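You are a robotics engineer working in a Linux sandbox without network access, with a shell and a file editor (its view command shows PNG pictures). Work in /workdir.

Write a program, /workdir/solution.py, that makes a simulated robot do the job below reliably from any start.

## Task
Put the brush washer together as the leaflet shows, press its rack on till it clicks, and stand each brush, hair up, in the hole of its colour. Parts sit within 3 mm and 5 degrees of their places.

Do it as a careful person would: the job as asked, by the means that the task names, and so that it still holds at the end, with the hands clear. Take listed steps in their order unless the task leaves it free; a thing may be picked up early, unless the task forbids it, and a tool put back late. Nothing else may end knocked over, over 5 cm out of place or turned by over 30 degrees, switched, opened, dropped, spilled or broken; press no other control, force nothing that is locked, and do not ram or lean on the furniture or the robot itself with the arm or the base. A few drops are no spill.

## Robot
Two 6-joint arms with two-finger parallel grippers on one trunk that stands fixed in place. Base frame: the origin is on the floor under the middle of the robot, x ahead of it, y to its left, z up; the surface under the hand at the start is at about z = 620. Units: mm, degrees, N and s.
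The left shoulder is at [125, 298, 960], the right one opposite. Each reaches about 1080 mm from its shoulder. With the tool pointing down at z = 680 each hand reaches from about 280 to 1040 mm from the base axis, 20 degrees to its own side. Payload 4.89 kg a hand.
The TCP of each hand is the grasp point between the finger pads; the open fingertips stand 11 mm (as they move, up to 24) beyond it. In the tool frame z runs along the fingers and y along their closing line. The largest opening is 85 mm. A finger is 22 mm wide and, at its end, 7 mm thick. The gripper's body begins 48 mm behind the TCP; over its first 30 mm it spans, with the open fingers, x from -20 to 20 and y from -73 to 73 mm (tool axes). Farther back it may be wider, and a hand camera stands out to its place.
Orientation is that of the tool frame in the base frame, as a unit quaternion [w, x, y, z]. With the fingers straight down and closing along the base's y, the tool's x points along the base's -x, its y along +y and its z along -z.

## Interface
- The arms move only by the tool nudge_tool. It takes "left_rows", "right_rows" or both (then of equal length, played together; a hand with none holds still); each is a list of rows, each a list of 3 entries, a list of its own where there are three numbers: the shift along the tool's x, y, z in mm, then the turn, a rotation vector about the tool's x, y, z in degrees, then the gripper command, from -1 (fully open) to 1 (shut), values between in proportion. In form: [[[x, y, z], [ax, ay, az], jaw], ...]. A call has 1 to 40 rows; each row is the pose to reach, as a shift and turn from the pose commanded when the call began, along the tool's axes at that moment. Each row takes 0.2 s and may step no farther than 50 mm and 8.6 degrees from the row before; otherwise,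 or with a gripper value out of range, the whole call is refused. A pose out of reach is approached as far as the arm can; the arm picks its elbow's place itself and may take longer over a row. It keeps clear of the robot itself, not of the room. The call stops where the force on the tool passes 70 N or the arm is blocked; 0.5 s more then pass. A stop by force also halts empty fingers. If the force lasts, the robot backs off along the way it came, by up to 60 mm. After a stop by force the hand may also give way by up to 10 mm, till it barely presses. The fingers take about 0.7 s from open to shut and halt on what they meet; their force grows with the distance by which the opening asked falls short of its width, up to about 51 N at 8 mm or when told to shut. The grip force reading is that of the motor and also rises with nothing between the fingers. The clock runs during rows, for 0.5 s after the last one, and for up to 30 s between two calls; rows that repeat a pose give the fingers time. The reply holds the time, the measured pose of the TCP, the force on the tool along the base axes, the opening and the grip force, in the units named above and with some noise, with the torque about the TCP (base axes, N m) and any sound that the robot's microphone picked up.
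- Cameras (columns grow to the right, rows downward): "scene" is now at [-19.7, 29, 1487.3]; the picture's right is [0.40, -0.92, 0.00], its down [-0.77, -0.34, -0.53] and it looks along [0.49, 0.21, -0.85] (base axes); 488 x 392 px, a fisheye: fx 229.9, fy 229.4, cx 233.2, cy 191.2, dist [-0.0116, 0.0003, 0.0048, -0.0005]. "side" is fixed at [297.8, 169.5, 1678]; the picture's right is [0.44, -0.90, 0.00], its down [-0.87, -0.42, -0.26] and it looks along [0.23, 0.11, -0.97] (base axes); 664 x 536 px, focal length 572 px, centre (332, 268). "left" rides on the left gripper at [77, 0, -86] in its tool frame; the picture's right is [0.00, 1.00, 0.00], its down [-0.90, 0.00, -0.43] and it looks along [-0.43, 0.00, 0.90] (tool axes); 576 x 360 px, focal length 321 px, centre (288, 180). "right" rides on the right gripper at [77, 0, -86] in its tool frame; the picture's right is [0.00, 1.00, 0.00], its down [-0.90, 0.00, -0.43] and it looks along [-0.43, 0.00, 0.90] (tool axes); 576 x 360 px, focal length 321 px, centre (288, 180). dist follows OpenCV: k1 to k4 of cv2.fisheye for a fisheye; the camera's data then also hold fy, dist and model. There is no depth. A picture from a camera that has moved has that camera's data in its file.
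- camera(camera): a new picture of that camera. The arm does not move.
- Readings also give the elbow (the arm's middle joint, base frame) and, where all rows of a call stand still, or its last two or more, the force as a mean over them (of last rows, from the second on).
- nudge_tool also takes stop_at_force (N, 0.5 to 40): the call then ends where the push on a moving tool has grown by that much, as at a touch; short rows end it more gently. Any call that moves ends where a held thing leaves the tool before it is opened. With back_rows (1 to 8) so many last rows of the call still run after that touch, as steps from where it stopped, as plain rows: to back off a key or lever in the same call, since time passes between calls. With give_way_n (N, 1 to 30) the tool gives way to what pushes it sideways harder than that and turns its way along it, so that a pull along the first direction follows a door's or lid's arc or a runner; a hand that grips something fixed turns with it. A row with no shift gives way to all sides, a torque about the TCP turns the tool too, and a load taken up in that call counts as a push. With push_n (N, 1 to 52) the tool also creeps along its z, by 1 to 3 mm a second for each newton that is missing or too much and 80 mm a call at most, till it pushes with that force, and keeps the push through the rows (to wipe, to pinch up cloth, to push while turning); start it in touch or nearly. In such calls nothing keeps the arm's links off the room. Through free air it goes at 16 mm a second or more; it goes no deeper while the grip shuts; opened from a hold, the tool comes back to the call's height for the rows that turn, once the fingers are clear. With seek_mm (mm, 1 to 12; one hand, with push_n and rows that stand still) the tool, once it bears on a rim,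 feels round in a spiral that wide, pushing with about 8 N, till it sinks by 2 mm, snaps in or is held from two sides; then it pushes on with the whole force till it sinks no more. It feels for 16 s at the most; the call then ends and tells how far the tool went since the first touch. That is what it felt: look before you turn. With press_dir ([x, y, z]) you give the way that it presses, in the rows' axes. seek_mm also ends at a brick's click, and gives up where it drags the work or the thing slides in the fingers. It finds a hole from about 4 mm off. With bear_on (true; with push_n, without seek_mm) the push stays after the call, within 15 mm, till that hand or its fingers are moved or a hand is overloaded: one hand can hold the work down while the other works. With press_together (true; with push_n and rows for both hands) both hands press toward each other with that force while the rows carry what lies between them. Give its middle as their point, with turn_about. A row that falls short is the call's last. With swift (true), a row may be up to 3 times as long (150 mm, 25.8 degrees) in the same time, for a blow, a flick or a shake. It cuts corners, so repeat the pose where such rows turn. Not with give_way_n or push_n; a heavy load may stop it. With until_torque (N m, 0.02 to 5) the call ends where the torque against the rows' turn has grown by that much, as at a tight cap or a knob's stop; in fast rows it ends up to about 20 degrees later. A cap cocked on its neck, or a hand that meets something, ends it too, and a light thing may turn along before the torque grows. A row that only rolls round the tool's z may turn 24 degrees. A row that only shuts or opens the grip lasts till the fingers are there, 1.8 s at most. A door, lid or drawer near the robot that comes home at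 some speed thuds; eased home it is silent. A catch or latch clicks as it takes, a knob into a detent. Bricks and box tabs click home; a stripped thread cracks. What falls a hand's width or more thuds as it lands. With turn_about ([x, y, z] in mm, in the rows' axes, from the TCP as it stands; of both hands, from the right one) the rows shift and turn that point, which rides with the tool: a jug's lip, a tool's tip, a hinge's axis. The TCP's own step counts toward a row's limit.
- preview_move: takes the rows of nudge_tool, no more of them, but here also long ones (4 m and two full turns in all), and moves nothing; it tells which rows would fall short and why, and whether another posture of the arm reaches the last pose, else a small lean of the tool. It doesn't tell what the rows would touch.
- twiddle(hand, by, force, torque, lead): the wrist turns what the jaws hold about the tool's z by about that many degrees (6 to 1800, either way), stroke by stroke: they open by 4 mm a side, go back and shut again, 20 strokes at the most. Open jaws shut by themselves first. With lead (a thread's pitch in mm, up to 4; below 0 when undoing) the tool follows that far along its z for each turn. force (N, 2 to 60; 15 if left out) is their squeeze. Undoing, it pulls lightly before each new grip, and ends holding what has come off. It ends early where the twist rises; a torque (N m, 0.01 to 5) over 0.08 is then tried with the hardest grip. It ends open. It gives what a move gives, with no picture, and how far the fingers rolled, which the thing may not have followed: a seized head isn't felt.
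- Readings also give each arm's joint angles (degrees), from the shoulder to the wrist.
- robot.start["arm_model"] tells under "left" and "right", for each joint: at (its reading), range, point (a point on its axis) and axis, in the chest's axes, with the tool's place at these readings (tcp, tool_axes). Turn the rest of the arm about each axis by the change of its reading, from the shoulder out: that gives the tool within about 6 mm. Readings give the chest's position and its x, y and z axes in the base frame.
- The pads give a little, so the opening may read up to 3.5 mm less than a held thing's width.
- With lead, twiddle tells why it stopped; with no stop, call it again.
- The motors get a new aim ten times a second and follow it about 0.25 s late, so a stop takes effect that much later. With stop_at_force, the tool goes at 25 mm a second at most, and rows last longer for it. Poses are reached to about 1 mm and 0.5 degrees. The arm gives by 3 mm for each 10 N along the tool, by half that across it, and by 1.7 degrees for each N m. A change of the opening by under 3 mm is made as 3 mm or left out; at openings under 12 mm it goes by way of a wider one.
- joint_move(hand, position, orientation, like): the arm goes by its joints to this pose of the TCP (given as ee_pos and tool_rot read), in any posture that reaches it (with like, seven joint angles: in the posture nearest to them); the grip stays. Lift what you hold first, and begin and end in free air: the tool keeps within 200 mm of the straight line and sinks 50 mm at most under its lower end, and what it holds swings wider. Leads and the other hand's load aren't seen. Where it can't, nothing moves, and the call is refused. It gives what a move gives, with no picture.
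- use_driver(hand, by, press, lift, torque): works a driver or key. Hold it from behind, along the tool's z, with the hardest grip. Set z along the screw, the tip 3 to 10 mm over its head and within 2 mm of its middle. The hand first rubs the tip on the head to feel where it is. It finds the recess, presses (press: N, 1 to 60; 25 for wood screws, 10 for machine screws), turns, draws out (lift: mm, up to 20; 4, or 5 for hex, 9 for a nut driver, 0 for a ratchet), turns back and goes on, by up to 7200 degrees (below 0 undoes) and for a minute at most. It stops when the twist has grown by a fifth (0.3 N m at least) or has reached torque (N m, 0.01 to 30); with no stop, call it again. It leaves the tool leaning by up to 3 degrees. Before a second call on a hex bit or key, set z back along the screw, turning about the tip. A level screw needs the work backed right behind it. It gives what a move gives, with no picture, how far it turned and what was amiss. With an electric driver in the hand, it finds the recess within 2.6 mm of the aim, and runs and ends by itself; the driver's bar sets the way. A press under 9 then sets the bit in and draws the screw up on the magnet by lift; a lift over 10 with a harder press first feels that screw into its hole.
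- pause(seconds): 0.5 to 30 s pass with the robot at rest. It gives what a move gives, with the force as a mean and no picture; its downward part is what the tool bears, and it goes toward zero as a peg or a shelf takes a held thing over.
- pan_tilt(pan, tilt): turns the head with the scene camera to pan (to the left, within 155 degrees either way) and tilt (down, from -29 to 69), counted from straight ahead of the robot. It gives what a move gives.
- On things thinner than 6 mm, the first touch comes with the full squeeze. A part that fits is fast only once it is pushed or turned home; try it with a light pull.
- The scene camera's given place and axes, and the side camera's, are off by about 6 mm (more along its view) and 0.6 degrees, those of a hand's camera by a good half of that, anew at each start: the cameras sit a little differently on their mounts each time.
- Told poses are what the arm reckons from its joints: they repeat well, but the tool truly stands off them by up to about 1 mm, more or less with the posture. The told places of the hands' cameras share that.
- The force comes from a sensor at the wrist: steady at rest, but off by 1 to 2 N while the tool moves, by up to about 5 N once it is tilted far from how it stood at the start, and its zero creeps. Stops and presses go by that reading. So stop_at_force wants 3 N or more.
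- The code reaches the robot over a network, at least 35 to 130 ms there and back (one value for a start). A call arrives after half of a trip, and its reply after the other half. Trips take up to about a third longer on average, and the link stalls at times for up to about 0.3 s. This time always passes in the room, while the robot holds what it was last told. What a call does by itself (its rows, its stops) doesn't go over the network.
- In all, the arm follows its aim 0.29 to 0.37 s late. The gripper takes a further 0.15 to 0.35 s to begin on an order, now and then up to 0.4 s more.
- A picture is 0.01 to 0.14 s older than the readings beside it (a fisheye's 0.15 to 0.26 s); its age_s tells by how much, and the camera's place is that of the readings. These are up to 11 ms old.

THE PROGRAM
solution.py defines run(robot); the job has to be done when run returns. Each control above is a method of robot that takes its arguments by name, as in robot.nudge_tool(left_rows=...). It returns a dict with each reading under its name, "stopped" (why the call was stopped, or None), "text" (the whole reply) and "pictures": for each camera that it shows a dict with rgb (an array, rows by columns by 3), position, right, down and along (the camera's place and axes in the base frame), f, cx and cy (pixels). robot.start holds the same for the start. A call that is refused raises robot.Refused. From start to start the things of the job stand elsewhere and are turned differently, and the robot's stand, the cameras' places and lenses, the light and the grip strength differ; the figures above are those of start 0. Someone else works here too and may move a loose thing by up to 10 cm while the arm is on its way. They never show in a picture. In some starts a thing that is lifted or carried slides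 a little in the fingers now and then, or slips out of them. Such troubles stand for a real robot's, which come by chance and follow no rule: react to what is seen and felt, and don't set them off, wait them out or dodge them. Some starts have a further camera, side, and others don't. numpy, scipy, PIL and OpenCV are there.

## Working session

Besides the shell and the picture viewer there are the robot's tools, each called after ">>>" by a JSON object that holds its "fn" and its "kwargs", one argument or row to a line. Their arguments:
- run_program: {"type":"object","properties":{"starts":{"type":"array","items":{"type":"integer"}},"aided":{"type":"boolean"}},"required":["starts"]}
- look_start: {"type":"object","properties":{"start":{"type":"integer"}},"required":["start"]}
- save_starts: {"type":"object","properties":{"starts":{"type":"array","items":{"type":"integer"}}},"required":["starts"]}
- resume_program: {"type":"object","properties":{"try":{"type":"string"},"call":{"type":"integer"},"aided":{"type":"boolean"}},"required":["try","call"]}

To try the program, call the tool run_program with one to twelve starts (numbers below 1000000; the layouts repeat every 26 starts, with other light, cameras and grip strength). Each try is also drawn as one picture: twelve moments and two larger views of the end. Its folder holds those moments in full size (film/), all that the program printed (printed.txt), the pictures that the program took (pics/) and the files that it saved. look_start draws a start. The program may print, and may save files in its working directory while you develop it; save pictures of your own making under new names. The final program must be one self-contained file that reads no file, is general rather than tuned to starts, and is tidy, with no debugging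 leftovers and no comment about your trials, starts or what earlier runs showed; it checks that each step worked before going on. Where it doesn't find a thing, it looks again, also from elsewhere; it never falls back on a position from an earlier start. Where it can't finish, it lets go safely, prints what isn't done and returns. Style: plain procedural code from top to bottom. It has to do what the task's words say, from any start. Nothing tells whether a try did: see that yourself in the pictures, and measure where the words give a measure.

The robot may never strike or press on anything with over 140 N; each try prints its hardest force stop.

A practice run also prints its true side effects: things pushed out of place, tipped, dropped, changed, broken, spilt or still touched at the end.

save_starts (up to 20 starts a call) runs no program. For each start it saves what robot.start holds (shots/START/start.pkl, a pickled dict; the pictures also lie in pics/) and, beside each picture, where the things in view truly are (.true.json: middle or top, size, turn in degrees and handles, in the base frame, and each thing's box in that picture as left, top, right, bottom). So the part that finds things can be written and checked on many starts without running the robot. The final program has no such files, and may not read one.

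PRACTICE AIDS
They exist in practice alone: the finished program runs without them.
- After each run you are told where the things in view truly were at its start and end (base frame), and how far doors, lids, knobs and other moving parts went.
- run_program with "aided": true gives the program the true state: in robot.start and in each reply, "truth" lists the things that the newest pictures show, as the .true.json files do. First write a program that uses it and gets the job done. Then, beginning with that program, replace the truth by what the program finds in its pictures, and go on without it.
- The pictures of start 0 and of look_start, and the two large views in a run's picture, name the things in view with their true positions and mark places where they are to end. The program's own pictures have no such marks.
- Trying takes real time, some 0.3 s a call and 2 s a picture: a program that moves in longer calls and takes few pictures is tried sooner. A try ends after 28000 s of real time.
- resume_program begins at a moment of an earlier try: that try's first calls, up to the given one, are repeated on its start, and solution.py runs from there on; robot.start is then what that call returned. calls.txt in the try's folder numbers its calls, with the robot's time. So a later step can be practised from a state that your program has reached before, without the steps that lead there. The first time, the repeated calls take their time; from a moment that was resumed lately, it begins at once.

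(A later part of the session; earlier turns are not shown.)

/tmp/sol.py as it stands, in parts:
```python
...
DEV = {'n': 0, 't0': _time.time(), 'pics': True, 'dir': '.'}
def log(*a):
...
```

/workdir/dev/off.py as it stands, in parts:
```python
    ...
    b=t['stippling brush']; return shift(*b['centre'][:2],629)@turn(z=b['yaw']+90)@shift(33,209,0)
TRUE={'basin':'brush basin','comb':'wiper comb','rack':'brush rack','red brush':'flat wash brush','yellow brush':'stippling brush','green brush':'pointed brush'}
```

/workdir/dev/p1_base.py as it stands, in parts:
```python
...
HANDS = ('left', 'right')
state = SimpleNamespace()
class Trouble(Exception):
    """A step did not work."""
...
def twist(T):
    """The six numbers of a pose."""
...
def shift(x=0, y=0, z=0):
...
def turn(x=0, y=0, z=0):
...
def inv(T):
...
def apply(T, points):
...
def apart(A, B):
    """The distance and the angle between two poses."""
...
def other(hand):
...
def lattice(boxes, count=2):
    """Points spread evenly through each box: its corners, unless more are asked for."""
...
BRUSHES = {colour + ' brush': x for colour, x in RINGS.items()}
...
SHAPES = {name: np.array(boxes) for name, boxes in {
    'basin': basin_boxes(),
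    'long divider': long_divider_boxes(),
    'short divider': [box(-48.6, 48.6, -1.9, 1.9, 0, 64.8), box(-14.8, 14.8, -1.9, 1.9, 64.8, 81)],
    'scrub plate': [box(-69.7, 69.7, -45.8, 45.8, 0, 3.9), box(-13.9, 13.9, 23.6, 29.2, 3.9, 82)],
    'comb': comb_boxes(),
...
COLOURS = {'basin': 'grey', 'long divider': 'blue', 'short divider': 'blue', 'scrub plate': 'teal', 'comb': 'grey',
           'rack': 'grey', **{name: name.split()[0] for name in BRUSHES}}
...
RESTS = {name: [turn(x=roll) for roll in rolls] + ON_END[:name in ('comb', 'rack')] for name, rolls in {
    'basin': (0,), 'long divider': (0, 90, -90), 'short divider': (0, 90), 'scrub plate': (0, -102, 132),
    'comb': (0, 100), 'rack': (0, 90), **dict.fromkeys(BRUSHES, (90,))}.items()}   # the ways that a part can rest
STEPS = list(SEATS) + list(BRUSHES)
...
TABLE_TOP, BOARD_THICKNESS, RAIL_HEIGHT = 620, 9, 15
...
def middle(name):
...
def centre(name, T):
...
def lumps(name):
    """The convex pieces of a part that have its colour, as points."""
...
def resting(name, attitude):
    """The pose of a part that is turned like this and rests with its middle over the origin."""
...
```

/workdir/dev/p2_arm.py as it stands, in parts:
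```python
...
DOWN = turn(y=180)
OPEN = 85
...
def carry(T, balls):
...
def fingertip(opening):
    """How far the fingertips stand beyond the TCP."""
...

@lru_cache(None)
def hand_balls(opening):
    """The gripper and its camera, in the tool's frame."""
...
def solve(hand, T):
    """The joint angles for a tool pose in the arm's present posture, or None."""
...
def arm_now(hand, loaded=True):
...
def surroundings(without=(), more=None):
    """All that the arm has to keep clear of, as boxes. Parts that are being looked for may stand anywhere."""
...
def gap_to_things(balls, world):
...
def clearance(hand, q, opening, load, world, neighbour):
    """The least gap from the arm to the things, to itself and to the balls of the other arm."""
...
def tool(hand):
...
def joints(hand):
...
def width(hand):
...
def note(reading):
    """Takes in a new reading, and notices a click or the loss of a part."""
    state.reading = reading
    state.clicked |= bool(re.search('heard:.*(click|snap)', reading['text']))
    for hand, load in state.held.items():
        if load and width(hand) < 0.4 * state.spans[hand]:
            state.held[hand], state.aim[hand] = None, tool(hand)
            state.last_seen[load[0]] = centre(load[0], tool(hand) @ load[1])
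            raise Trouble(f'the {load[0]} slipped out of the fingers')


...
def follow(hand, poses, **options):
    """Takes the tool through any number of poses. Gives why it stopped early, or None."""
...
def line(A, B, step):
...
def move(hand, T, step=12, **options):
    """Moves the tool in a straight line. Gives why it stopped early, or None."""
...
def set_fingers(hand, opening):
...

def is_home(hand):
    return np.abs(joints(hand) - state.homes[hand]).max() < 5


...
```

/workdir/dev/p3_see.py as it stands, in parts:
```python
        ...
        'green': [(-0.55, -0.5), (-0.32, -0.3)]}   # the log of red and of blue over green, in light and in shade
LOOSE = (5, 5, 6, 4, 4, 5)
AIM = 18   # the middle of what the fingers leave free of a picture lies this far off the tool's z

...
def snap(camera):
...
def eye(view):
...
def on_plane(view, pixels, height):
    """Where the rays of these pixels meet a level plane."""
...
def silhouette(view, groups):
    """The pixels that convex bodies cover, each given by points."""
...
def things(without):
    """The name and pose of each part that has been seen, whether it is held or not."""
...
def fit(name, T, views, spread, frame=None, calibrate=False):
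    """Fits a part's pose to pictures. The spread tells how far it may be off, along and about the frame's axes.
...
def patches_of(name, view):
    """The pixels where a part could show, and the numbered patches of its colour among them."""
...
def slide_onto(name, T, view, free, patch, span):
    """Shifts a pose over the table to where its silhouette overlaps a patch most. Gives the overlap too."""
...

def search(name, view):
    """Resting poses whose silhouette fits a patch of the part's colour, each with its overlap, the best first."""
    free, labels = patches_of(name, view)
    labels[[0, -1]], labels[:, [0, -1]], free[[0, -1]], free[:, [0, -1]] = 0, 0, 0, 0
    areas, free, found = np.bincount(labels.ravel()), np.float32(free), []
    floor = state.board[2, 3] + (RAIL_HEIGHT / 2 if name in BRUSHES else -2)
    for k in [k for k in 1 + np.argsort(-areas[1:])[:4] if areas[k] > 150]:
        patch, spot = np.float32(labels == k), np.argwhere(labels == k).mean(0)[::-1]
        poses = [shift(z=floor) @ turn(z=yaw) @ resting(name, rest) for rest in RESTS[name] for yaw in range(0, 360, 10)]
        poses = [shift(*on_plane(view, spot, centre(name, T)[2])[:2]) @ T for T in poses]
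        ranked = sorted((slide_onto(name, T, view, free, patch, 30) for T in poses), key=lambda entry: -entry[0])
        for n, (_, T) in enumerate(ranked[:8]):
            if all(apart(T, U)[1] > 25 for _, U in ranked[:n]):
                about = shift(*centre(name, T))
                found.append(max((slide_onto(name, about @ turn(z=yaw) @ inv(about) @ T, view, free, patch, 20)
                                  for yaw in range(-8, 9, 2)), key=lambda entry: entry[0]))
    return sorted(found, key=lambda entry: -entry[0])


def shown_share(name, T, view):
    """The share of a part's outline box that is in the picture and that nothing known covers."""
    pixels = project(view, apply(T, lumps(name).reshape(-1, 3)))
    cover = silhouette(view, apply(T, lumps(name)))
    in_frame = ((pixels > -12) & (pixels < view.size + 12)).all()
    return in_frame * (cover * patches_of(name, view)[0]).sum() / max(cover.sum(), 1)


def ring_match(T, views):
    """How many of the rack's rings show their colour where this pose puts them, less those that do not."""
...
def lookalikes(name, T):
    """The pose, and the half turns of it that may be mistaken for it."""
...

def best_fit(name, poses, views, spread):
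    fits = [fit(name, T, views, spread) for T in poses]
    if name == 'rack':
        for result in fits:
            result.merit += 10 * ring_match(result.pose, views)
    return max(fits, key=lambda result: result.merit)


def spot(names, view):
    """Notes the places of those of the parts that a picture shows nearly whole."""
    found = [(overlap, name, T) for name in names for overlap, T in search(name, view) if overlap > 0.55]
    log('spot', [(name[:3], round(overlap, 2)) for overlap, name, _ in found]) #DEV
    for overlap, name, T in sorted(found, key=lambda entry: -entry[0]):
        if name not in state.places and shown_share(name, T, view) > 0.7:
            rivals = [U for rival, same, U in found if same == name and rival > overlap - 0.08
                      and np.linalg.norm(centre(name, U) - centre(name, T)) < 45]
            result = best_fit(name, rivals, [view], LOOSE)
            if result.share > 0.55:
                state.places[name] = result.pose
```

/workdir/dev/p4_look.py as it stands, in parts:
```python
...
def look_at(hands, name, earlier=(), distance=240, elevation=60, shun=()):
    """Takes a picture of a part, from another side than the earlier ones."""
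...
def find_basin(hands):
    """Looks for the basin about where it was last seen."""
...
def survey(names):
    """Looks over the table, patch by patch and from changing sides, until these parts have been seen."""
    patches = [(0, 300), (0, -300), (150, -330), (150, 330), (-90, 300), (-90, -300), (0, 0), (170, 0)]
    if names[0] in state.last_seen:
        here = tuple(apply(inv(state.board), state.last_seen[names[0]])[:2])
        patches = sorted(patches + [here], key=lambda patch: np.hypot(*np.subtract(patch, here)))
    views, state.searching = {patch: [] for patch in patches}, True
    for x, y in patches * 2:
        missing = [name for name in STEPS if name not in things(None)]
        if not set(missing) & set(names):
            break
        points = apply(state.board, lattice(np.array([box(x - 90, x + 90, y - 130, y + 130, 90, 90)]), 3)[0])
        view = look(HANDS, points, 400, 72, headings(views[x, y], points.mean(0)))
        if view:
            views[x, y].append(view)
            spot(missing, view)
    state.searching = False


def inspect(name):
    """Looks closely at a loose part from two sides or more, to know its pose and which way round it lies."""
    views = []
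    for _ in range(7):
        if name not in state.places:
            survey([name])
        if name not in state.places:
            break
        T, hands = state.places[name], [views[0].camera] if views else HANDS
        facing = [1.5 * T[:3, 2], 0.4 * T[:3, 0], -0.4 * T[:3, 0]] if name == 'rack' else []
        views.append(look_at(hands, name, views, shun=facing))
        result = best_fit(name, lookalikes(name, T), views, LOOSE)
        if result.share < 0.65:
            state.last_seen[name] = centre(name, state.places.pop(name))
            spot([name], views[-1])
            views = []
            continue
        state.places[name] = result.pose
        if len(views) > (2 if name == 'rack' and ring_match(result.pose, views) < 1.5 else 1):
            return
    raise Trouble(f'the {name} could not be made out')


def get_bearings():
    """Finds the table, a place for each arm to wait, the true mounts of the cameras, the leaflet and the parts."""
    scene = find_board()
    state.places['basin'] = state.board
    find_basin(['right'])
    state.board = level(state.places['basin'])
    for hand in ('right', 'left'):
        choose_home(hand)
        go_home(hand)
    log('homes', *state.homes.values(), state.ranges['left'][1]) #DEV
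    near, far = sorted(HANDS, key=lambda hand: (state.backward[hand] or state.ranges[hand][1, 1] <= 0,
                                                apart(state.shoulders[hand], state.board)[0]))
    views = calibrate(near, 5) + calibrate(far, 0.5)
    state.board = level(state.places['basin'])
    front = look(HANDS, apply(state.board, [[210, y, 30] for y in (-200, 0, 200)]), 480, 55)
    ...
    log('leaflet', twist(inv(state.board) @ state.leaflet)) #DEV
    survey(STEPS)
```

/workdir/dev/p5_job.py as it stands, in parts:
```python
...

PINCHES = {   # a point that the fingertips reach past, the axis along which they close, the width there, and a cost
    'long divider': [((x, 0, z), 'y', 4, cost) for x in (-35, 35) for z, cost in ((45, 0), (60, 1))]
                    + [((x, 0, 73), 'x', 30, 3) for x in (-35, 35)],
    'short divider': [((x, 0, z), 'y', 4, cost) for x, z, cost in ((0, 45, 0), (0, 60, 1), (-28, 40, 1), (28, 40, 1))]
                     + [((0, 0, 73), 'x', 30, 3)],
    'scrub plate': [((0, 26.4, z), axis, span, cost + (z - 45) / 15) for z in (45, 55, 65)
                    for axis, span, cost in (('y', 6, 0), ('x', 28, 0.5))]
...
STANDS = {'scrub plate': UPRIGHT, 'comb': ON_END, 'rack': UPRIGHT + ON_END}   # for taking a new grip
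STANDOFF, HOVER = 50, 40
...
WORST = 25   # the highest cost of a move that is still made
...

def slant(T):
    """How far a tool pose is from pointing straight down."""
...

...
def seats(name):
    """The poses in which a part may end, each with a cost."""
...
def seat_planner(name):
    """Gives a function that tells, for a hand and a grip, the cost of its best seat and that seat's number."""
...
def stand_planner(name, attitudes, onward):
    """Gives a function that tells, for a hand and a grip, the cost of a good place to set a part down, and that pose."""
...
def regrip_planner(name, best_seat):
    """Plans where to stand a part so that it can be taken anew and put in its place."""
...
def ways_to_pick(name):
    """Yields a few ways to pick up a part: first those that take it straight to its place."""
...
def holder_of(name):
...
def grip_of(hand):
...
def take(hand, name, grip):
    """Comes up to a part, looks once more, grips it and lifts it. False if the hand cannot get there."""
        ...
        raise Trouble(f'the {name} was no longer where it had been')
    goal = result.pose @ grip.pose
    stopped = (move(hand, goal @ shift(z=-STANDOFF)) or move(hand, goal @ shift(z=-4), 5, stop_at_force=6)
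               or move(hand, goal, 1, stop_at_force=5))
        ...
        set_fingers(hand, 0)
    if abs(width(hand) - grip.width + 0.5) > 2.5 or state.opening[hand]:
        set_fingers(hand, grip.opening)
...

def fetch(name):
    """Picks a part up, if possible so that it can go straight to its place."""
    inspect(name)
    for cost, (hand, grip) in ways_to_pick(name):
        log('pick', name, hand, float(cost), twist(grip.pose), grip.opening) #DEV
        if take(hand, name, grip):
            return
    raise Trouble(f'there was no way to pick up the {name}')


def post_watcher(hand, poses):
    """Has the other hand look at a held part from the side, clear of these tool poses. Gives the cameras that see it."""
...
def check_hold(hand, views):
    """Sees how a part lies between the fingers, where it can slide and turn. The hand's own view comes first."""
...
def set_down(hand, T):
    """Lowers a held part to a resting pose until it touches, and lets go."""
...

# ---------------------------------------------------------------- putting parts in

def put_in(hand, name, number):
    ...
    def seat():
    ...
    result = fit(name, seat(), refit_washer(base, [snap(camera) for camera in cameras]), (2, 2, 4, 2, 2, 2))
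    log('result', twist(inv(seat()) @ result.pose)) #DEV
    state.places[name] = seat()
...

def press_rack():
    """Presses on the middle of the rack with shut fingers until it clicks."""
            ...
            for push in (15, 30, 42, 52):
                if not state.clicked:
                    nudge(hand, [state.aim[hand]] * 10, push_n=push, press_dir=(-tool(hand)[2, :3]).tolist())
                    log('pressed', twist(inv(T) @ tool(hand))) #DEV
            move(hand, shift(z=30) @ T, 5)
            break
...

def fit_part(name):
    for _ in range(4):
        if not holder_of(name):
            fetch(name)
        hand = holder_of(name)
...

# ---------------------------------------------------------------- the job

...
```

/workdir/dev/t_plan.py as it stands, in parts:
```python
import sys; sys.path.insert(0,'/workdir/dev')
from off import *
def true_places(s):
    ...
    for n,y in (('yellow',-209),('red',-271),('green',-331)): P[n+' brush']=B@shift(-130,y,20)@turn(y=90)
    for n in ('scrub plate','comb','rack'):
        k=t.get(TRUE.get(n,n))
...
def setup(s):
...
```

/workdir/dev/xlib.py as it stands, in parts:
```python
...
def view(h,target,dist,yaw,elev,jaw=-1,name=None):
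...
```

```bash
cd /workdir; for s in 0 1 7 16; do echo "== $s"; grep -v "  fit \|snap " runs/016_start$s/log.txt | tail -12 | cut -c1-420; done
```

```text
== 0
 136.7 c41 nudge left 40 {} off 0.80 0.10 [-0.5  0.5  0.5] 85.00 [ -7.  36.  95. 133. 102.  83.] 
 137.7 c42 look left long divider 240
 137.7 c43 pick long divider left 1.22 [-35.     0.    53.39   0.   180.     0.  ] 22
 140.6 c44 nudge left 3 {} off 0.60 0.10 [-0.1  0.9  0.5] 22.00 [ -7.  36.  95. 133. 102.  83.] 
 149.3 c45 nudge left 40 {} off 1.10 0.30 [0.4 0.1 0.5] 22.00 [-12.  36.  96. 135.  95. -24.] 
 156.9 c46 nudge left 35 {} off 1.00 0.40 [ 0.  -0.1  1. ] 22.00 [ -17.   42.   99.  144.   89. -107.] 
 158.9 c49 nudge left 1 {} off 0.50 0.40 [ 0.  -0.2  1. ] 22.00 [ -17.   42.   99.  144.   89. -107.] 
 161.6 c50 nudge left 10 {'stop_at_force': 6} off 0.60 0.30 [-0.4 -0.1  1. ] 22.00 [ -17.   47.   98.  149.   89. -107.] 
 163.2 c51 nudge left 5 {'stop_at_force': 5} off 0.50 0.30 [-0.2  0.1  1.3] 22.00 [ -17.   48.   98.  149.   89. -107.] 
 165.0 c52 nudge left 3 {} off 0.30 0.20 [0.1 0.6 1.4] 4.00 [ -17.   48.   98.  149.   89. -107.] 
 167.8 c53 nudge left 11 {'stop_at_force': 30} off 0.90 0.10 [-0.4  0.1 -0.8] 4.00 [ -17.   42.   98.  144.   89. -107.] 
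 169.6 c54 nudge left 32 {} off 305.80 87.80 [-0.1 -0.1  0.8] 0.00 [ -16.   37.   98.  139.   89. -104.] stopped in row 7 (left hand): the held thing left the tool; the commanded pose is now the measured one
== 1
 295.8 c100 look right short divider 240
 304.8 c102 nudge right 40 {} off 0.30 0.20 [-0.1 -0.6  0.7] 12.70 [ 44.  56.  57. 122.  98.  43.] 
 306.1 c103 look right short divider 240
 306.1 c104 pick short divider right 1.24 [ -0.     0.    53.39   0.   180.     0.  ] 22
 308.7 c105 nudge right 3 {} off 0.30 0.10 [ 0.3 -0.6  0.6] 22.10 [ 44.  56.  57. 122.  98.  43.] 
 316.7 c106 nudge right 36 {} off 0.70 0.50 [-0.5  0.   0.5] 22.10 [ 40.  68.  42. 111.  90. -50.] 
 319.0 c109 nudge right 1 {} off 0.60 0.40 [-0.4 -0.4  0.2] 22.10 [ 40.  69.  41. 110.  90. -49.] 
 321.7 c110 nudge right 10 {'stop_at_force': 6} off 0.10 0.40 [-0.2  0.   0.4] 22.10 [ 40.  72.  41. 113.  90. -49.] 
 323.3 c111 nudge right 4 {'stop_at_force': 5} off 0.40 0.40 [-0.3  0.2  0.1] 22.10 [ 40.  72.  41. 114.  90. -50.] 
 325.3 c112 nudge right 3 {} off 0.40 0.40 [-0.6 -0.1  0.1] 4.10 [ 40.  72.  42. 114.  90. -50.] 
 328.2 c113 nudge right 11 {'stop_at_force': 30} off 0.40 0.40 [-0.4 -0.2 -0.6] 4.10 [ 40.  69.  42. 110.  90. -50.] 
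 330.7 c114 nudge right 29 {} off 295.20 0.30 [-0.1 -0.3 -0.2] 0.00 [ 40.  62.  38. 100.  90. -50.] stopped in row 10 (right hand): the held thing left the tool; the commanded pose is now the measured one
== 7
 512.3 c205 look right rack 240
 512.3 c206 pick rack right 16.42 [   1.27    2.2    31.    -29.58 -110.4   110.4 ] 80
 528.0 c207 nudge right 3 {} off 0.20 0.20 [ 0.6 -0.4 -0.7] 80.40 [  1.  64.  47. 117.  80. -59.] 
 535.9 c208 nudge right 36 {} off 0.60 0.10 [ 2.4 -1.2 -1.5] 80.40 [  12.   72.   51.  138.  112. -133.] 
 538.0 c211 nudge right 1 {} off 0.40 0.20 [ 2.3 -1.1 -1.6] 80.40 [  12.   72.   51.  138.  112. -133.] 
 540.7 c212 nudge right 10 {'stop_at_force': 6} off 0.40 0.20 [ 2.2 -0.4 -1.3] 80.40 [  11.   77.   46.  139.  111. -134.] 
 542.2 c213 nudge right 4 {'stop_at_force': 5} off 0.30 0.20 [ 2.3 -0.9 -1.7] 80.40 [  10.   78.   46.  139.  111. -134.] 
 544.1 c214 nudge right 3 {} off 0.20 0.10 [ 2.7 -0.9 -1.7] 62.00 [  10.   78.   46.  139.  111. -134.] 
 546.9 c215 nudge right 10 {'stop_at_force': 30} off 0.20 0.10 [ 2.5 -0.8 -3. ] 62.00 [  10.   73.   48.  137.  111. -134.] 
 546.9 c216 hold rack [-0.02  0.04  0.18  0.04  0.2  -0.08]
 546.9 c216 stand rack 11.65 [ 156. -375.   75.   -0.  -90.    0.]
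 554.3 c217 nudge right 37 {} off 67.10 107.60 [ 2.2 -0.9 -2. ] 27.60 [  10.   68.   49.  133.  111. -134.] stopped in row 8 (right hand): the held thing left the tool; the commanded pose is now the measured one
== 16
 588.1 c221 nudge right 30 {} off 0.80 0.30 [0.9 0.7 0.3] 85.00 [ 38.  73.  28. 113.  95.  22.] 
 589.2 c222 look right rack 240
 589.2 c223 pick rack left 18.11 [   4.59    5.98   31.    -35.88 -105.7   105.7 ] 80
 619.7 c224 nudge right 35 {} off 1.30 0.10 [0.8 0.1 0.3] 85.00 [-25. -15. 120. 105.  90. -25.] 
 621.9 c225 nudge left 3 {} off 1.00 0.20 [-0.1  0.   1.2] 80.20 [-88.  10. 110. 120.  90. -88.] 
 632.2 c226 nudge left 40 {} off 0.50 0.20 [-0.8  0.3  1.5] 80.20 [ -8.  57.  32.  76.  86. -14.] 
 636.1 c227 nudge left 16 {} off 0.80 0.20 [-1.6  0.2  2.1] 80.20 [-2. 75. 35. 74. 78. 15.] 
 638.4 c230 nudge left 1 {} off 0.50 0.20 [-1.4  0.   2.5] 80.20 [-2. 74. 35. 74. 78. 15.] 
 641.1 c231 nudge left 10 {'stop_at_force': 6} off 0.60 0.20 [-1.8  0.6  2.6] 80.20 [-2. 73. 45. 82. 78. 16.] 
 642.7 c232 nudge left 4 {'stop_at_force': 5} off 0.70 0.10 [-1.7  0.3  2.1] 80.20 [-2. 73. 46. 82. 78. 16.] 
 644.6 c233 nudge left 3 {} off 0.70 0.40 [-1.6  0.3  1.9] 61.90 [-2. 72. 46. 83. 78. 16.] 
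 647.7 c234 nudge left 10 {'stop_at_force': 30} off 0.40 0.10 [-1.7  0.1  1.9] 51.70 [-2. 68. 47. 79. 78. 16.] stopped in row 10 (left hand): the held thing left the tool; the commanded pose is now the measured one
```

View /workdir/runs/016_start0/film.png

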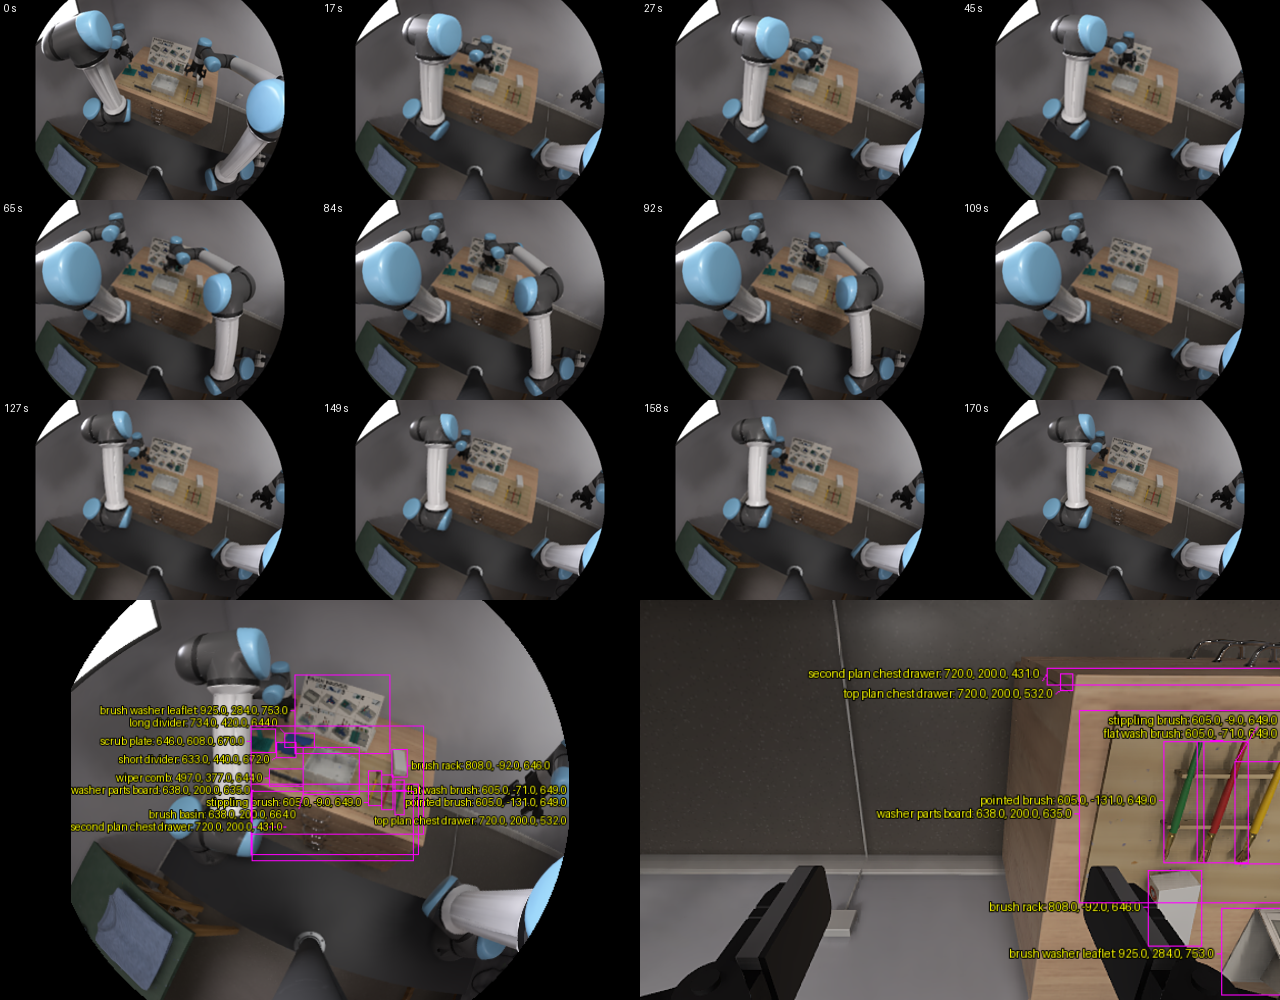

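View /workdir/runs/016_start1/film.png

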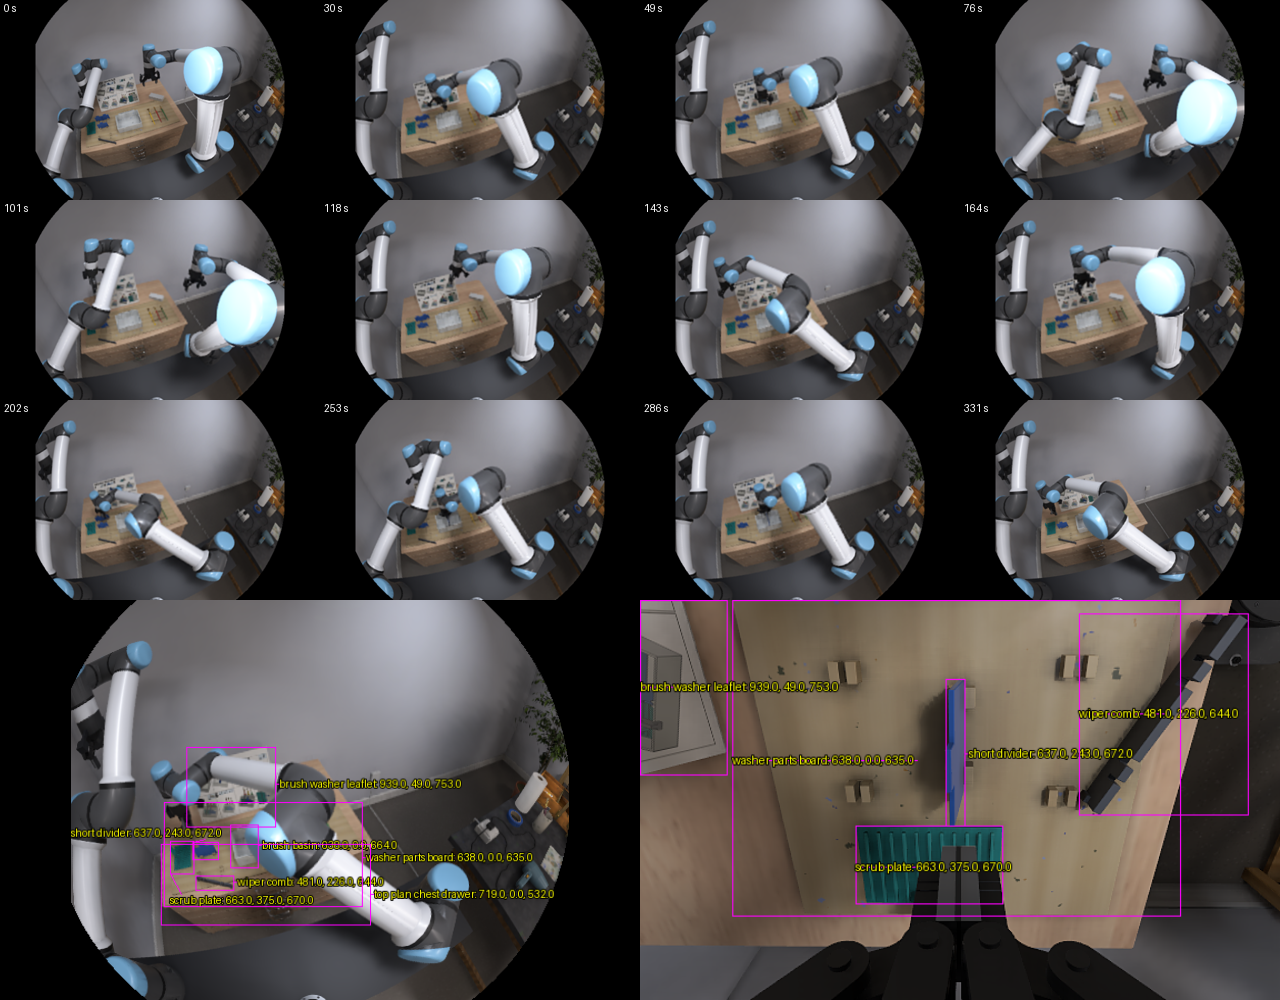

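```bash
cd /workdir && python3 - <<'E'
p='dev/p3_see.py'; s=open(p).read()
s=s.replace("LOOSE = (5, 5, 6, 4, 4, 5)\n","LOOSE, WIDE = (5, 5, 6, 4, 4, 5), (6, 6, 9, 9, 9, 7)   # how far a pose may be off, in mm and degrees\nTILTS = [turn(y=pitch) @ turn(x=roll) for pitch in (0, -25, 25) for roll in range(-90, 270, 20)]\n")
a=s.index("def search(name, view):"); b=s.index("def shown_share")
s=s[:a]+'''def search(name, view, attitudes):
    """Poses on the board whose silhouette fits a patch of the part's colour, each with its overlap, the best first."""
    free, labels = patches_of(name, view)
    labels[[0, -1]], labels[:, [0, -1]], free[[0, -1]], free[:, [0, -1]] = 0, 0, 0, 0
    areas, free, found = np.bincount(labels.ravel()), np.float32(free), []
    floor = shift(z=state.board[2, 3] + (RAIL_HEIGHT / 2 if name in BRUSHES else -2))
    poses = [floor @ turn(z=yaw) @ T for T in [resting(name, A) for A in attitudes] for yaw in range(0, 360, 10)]
    for k in [k for k in 1 + np.argsort(-areas[1:])[:4] if areas[k] > 150]:
        patch, pixel = np.float32(labels == k), np.argwhere(labels == k).mean(0)[::-1]
        placed = [shift(*on_plane(view, pixel, centre(name, T)[2])[:2]) @ T for T in poses]
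        ranked = sorted((slide_onto(name, T, view, free, patch, 30) for T in placed), key=lambda entry: -entry[0])
        for n, (_, T) in enumerate(ranked[:8 + len(attitudes) // 2]):
            if all(apart(T, U)[1] > 25 for _, U in ranked[:n]):
                about = shift(*centre(name, T))
                found.append(max((slide_onto(name, about @ turn(z=yaw) @ inv(about) @ T, view, free, patch, 20)
                                  for yaw in range(-8, 9, 2)), key=lambda entry: entry[0]))
    return sorted(found, key=lambda entry: -entry[0])


def tumbled(name, views):
    """Poses of any tilt that suit the last view, each raised along its line of sight to suit the other views."""
    def coloured(T):
        covers = [(silhouette(view, apply(T, lumps(name))), view.colour[COLOURS[name]]) for view in views[:-1]]
        return sum((cover & colour).sum() / (cover.sum() + 1) for cover, colour in covers)

    poses = []
    for _, T in search(name, views[-1], RESTS[name] + TILTS[:18 if name in BRUSHES else None])[:14]:
        ray = eye(views[-1])[:3, 3] - centre(name, T)
        poses.append(max((shift(*ray * rise / ray[2]) @ T for rise in (6, 0, *range(12, 85, 6))), key=coloured))
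    return poses


'''+s[b:]
a=s.index("def best_fit(")
s=s[:a]+'''def best_fit(name, poses, views, spread):
    fits = [fit(name, T, views, spread) for T in poses]
    if name == 'rack':
        for result in fits:
            result.merit += 10 * ring_match(result.pose, views)
    return max(fits, key=lambda result: result.merit)


def fit_anyhow(name, views):
    """Fits a part that may lie in any way. None if nothing in the pictures looks like it."""
    poses = tumbled(name, views)
    return best_fit(name, lookalikes(name, best_fit(name, poses, views, WIDE).pose), views, LOOSE) if poses else None


def spot(names, view):
    """Notes the places of those of the parts that a picture shows nearly whole."""
    found = [(overlap, name, T) for name in names for overlap, T in search(name, view, RESTS[name]) if overlap > 0.55]
    log('spot', [(name[:3], round(overlap, 2)) for overlap, name, _ in found]) #DEV
    for overlap, name, T in sorted(found, key=lambda entry: -entry[0]):
        if name not in state.places and shown_share(name, T, view) > 0.7:
            rivals = [U for rival, same, U in found if same == name and rival > overlap - 0.08
                      and np.linalg.norm(centre(name, U) - centre(name, T)) < 45]
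            result = best_fit(name, rivals, [view], LOOSE)
            if result.share > 0.55:
                state.places[name] = result.pose
    for name in names:
        result = fit_anyhow(name, [view]) if name in state.last_seen and name not in state.places else None
        if result and result.share > 0.65 and shown_share(name, result.pose, view) > 0.4:
            state.places[name] = result.pose


def forget(name):
    """Notes that a part is not where it was thought to be."""
    state.last_seen[name] = centre(name, state.places.pop(name))


def recheck(names, view):
    """Looks anew for those of the parts that a picture should show well and does not."""
    shown = [name for name in names if name in state.places and shown_share(name, state.places[name], view) > 0.8]
    moved = [name for name in shown if fit(name, state.places[name], [view], (2, 2, 2, 1, 1, 1)).share < 0.5]
    for name in moved:
        forget(name)
    spot(moved, view)
'''
open(p,'w').write(s)

p='dev/p4_look.py'; s=open(p).read()
a=s.index("def inspect(name):"); b=s.index("def get_bearings")
s=s[:a]+'''def inspect(name):
    """Looks closely at a part from two sides or more, to know its pose and which way round it lies."""
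    views = []
    for _ in range(7):
        if name not in state.places:
            survey([name])
        if name not in state.places:
            break
        T, hands = state.places[name], [views[0].camera] if views else HANDS
        facing = [1.5 * T[:3, 2], 0.4 * T[:3, 0], -0.4 * T[:3, 0]] if name == 'rack' else []
        views.append(look_at(hands, name, views, shun=facing))
        recheck([loose for loose in STEPS if loose not in state.done + [name]], views[-1])
        result = best_fit(name, lookalikes(name, T), views, LOOSE)
        if result.share < 0.85:
            result = max(filter(None, (result, fit_anyhow(name, views))), key=lambda result: result.merit)
        log('inspect', name, len(views), float(result.share), twist(inv(state.board) @ result.pose)) #DEV
        state.places[name] = result.pose
        if result.share < 0.65:
            forget(name)
            views = []
        elif len(views) > (2 if result.share < 0.8 or name == 'rack' and ring_match(result.pose, views) < 1.5 else 1):
            return
    raise Trouble(f'the {name} could not be made out')


'''+s[b:]
open(p,'w').write(s)

p='dev/p2_arm.py'; s=open(p).read()
s=s.replace("""        if load and width(hand) < 0.4 * state.spans[hand]:""","""        if load and (width(hand) < 0.4 * state.spans[hand] or 'left the tool' in (reading['stopped'] or '')):""")
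s=s.replace('''def is_home(hand):''','''def rise(hand):
    """Draws a hand that is low up and away: a loaded one straight up, an empty one back along its fingers first."""
    height = state.board[2, 3] + 150 - tool(hand)[2, 3]
    if height > 0:
        back = state.aim[hand] @ shift(z=0 if state.held[hand] else -25)
        poses = line(state.aim[hand], back, 5) + line(back, shift(z=height) @ back, 5)
        scene = (width(hand), None, surroundings(), arm_now(other(hand)))
        least = min(clearance(hand, joints(hand), *scene), 5) - 2
        poses = list(itertools.takewhile(lambda T: clearance(hand, solve(hand, T), *scene) > least, poses))
        follow(hand, poses, stop_at_force=25)


def is_home(hand):''')
open(p,'w').write(s)

p='dev/p5_job.py'; s=open(p).read()
a=s.index("PINCHES = {"); b=s.index("    'scrub plate': [((0, 26.4")
s=s[:a]+'''PINCHES = {   # a point that the fingertips reach past, the axis along which they close, the width there, and a cost
    'long divider': [((x, 0, z), 'y', 4, cost) for x in (-35, 35) for z, cost in ((45, 0), (60, 1))]
                    + [((x, 0, z), 'x', 30, 1) for x in (-35, 35) for z in (71, 75)],
    'short divider': [((x, 0, z), 'y', 4, cost) for x, z, cost in ((0, 45, 0), (0, 60, 1), (-28, 40, 1), (28, 40, 1))]
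                     + [((0, 0, z), 'x', 30, 1) for z in (71, 75)],
'''+s[b:]
a=s.index("@lru_cache(None)\ndef grips"); b=s.index("def slant(T):")
s=s[:a]+'''def pad_contact(name, G, span):
    """The area in which a pad meets a part, for a tool pose in the part's frame."""
    tip, areas = fingertip(span), []
    x, z = (grid.ravel() for grid in np.meshgrid(np.arange(-10.25, 11, 1.5), np.arange(tip - 0.75, tip - 37, -1.5)))
    for side in (-1, 1):
        points = apply(G, np.c_[x, np.full_like(x, side * (span / 2 - 0.7)), z])[:, None]
        areas.append(((points > SHAPES[name][:, 0]) & (points < SHAPES[name][:, 1])).all(2).any(1).sum() * 1.5 ** 2)
    return min(areas)


@lru_cache(None)
def grips(name):
    """The ways to hold a part: the tool's pose in the part's frame, the width, the opening on approach, a cost."""
    axes, found = {'x': turn(z=90), 'y': np.eye(4), 'z': turn(x=90)}, []
    reaches = [(0, 16), (0, 11), (0, 7), (0, 3.5)] + [(corner, depth) for corner in (-11, 11) for depth in (12, 6, 2)]
    for (point, axis, span, cost), angle, (corner, depth) in itertools.product(PINCHES[name], range(0, 360, 9), reaches):
        G = shift(*point) @ axes[axis] @ DOWN @ turn(y=angle) @ shift(corner, 0, depth - fingertip(span))
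        area = pad_contact(name, G, span)
        if area > 6 and (corner == 0 or angle % 90):
            cost += (16 - depth) / 6 + abs(corner) / 7 + max(45 / np.sqrt(area) - 3, 0)
            for flipped, room in itertools.product((G, G @ turn(z=180)), (18, 9)):
                overhang = max(apply(inv(flipped), lattice(SHAPES[name]))[..., 0].max() - 65, 0)
                found.append(SimpleNamespace(pose=flipped, width=span, opening=min(span + room, OPEN),
                                             cost=cost + (room < 18) / 2 + overhang / 50))
    return found


'''+s[b:]

a=s.index("    goal = result.pose @ grip.pose\n"); b=s.index("    if abs(width(hand) - grip.width + 0.5)")
s=s[:a]+'''    goal, stroke = result.pose @ grip.pose, fingertip(grip.width) - fingertip(grip.opening)
    on_floor = gap_to_things(carry(goal, hand_balls(round(grip.width))), surroundings(without=[name])) < 1.8
    if not move(hand, goal @ shift(z=-STANDOFF)) and not move(hand, goal @ shift(z=-4), 5, stop_at_force=6):
        if move(hand, goal @ shift(z=on_floor * (stroke + 3)), 0.7, stop_at_force=4):
            move(hand, tool(hand) @ shift(z=-stroke - 0.5))
        log('arrived', twist(inv(goal) @ tool(hand))) #DEV
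        if apart(tool(hand), goal)[0] < stroke + 4:
            set_fingers(hand, 0)
'''+s[b:]

a=s.index("def fetch(name):"); b=s.index("def post_watcher")
s=s[:a]+'''def fetch(name):
    """Picks a part up, if possible so that it can go straight to its place."""
    for cost, (hand, grip) in ways_to_pick(name):
        log('pick', name, hand, float(cost), twist(grip.pose), grip.opening) #DEV
        if take(hand, name, grip):
            return
    raise Trouble(f'there was no way to pick up the {name}')


'''+s[b:]

s=s.replace('''# ---------------------------------------------------------------- putting parts in
''','''def put_aside(hand):
    """Sets a held part down at a free place, turned as it is held."""
    name = state.held[hand][0]
    attitude = things(None)[name] @ shift(*-middle(name))
    attitude[:3, 3] = 0
    T = stand_planner(name, [attitude], lambda T: 0)(hand, grip_of(hand))[1]
    if T is None:
        raise Trouble(f'there was no free place for the {name}')
    set_down(hand, T)


# ---------------------------------------------------------------- putting parts in

def is_seated(name):
    """Whether a part was last seen in its place. A brush may lean in its hole, and the rack may still need pressing."""
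    if name not in state.places:
        return False
    errors = [twist(inv(seat) @ state.places[name]) for seat, _ in seats(name)]
    log('seated?', name, min(errors, key=np.linalg.norm)) #DEV
    if name in BRUSHES:
        butt, lean = errors[0][:3], slant(state.places[name] @ DOWN)
        return np.hypot(*butt[:2]) < 6 and butt[2] < 6 and lean < 8
    return any((np.abs(error) < (2.7, 2.7, 4.5 if name == 'rack' else 2.7, 4, 4, 4)).all() for error in errors)

''')
a=s.index("    log('result', twist"); b=s.index("def press_rack")
s=s[:a]+'''    if result.share > 0.6:
        state.places[name] = result.pose
    else:
        inspect(name)


'''+s[b:]
a=s.index("def fit_part(name):"); b=s.index("# ---------------------------------------------------------------- the job")
s=s[:a]+'''def advance(name):
    """Takes a part one stage on: into the hand, to a place for a new grip, or into its seat."""
    hand = holder_of(name)
    if not hand:
        inspect(name)
        if not is_seated(name):
            survey([loose for loose in STEPS if loose in state.last_seen])
            fetch(name)
        return
    if name == 'rack':
        check_hold(hand, [snap(hand)])
    best_seat = seat_planner(name)
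    cost, number = best_seat(hand, grip_of(hand))
    if cost < WORST:
        return put_in(hand, name, number)
    cost, T = regrip_planner(name, best_seat)(hand, grip_of(hand)) if name in STANDS else (cost, None)
    if T is None:
        return put_aside(hand)
    log('stand', name, float(cost), twist(inv(state.board) @ T)) #DEV
    set_down(hand, T)


def recover(name, troubles):
    """Gets the hands clear after a trouble. A part that keeps giving trouble is set down to be gripped anew."""
    for hand in HANDS:
        state.aim[hand] = tool(hand)
        rise(hand)
    if state.washer_lost:
        find_basin(HANDS)
    if holder_of(name) and troubles % 3 == 0:
        put_aside(holder_of(name))


def fit_part(name):
    """Works on a part until it has been seen in its place, starting over from where things are after a trouble."""
    troubles, upset = 0, False
    for _ in range(30):
        try:
            if upset:
                recover(name, troubles)
            upset = False
            if not is_seated(name):
                advance(name)
            elif name == 'rack' and not state.clicked:
                press_rack()
            else:
                return state.done.append(name)
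        except (Trouble, state.robot.Refused) as trouble:
            print(f'Trying again, since {trouble}.')
            log('TROUBLE', trouble) #DEV
            troubles, upset = troubles + 1, True
            if troubles == 10:
                break
    raise Trouble(f'the {name} could not be put in its place')


'''+s[b:]
s=s.replace("""            fit_part(name)
            if name == 'rack' and not state.clicked:
                press_rack()
""","""            fit_part(name)
""")
s=s.replace("""    if not state.clicked:
        raise Trouble('the rack did not click')
""","""    if not state.clicked:
        raise Trouble('the rack did not click')
    state.places['rack'] = seats('rack')[0][0]
""")
open(p,'w').write(s)
p='dev/p4_look.py'; s=open(p).read()
s=s.replace("""    if names[0] in state.last_seen:
        here = tuple(apply(inv(state.board), state.last_seen[names[0]])[:2])
""","""    for name in set(names) & set(state.last_seen) - set(things(None)):
        here = tuple(apply(inv(state.board), state.last_seen[name])[:2])
""")
open(p,'w').write(s)
E
cat > /tmp/t_flat.py <<'E'
import sys; sys.path.insert(0,'/workdir/dev')
from t_plan import *
for s in map(int,sys.argv[1:]):
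  setup(s)
  for name,x,y,yaw,roll,z in (('long divider',120,340,20,90,0),('long divider',96,220,90,90,15),('long divider',40,130,100,-90,0),('short divider',40,130,0,90,0),('short divider',-55,240,90,-90,0),('red brush',-60,-150,10,90,0),('scrub plate',20,380,30,-102,0),('scrub plate',20,380,30,132,0),('comb',-130,350,90,100,0),('comb',-130,350,90,-100,0)):
    keep=dict(state.places); state.done=[]
    for n in STEPS[:STEPS.index(name)]: state.places[n]=seats(n)[0][0]
    T=state.places[name]=state.board@shift(x,y,z)@turn(z=yaw)@resting(name,turn(x=roll)); t0=time.time()
    r=next(ways_to_pick(name),None)
    if r:
        h,g=r[1]; print(s,name,x,y,roll,h,'%.1f'%r[0],'slant %d/%d'%(slant(T@g.pose),slant(g.pose)),'w',g.width,'area',pad_contact(name,g.pose,g.width),'%.0fs'%(time.time()-t0),flush=True)
    else: print(s,name,x,y,roll,'NONE','%.0fs'%(time.time()-t0),flush=True)
    state.places=keep
E
timeout 560 python3 /tmp/t_flat.py 0 1
```

```text
0 long divider 120 340 90 left 15.1 slant 45/44 w 30 area 27.0 1s
0 long divider 96 220 90 NONE 0s
0 long divider 40 130 -90 NONE 1s
0 short divider 40 130 90 NONE 1s
0 short divider -55 240 -90 left 23.2 slant 35/54 w 30 area 13.5 0s
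0 red brush -60 -150 90 NONE 1s
0 scrub plate 20 380 -102 left 12.7 slant 47/54 w 28 area 117.0 3s
0 scrub plate 20 380 132 NONE 0s
0 comb -130 350 100 left 20.7 slant 45/90 w 30 area 22.5 6s
0 comb -130 350 -100 left 20.8 slant 45/90 w 30 area 22.5 5s
1 long divider 120 340 90 NONE 0s
1 long divider 96 220 90 NONE 0s
1 long divider 40 130 -90 NONE 0s
1 short divider 40 130 90 NONE 0s
1 short divider -55 240 -90 right 21.6 slant 44/45 w 30 area 13.5 0s
1 red brush -60 -150 90 NONE 0s
1 scrub plate 20 380 -102 NONE 0s
1 scrub plate 20 380 132 NONE 0s
1 comb -130 350 100 right 22.0 slant 37/90 w 30 area 31.5 6s
1 comb -130 350 -100 right 21.3 slant 45/90 w 30 area 22.5 5s
```

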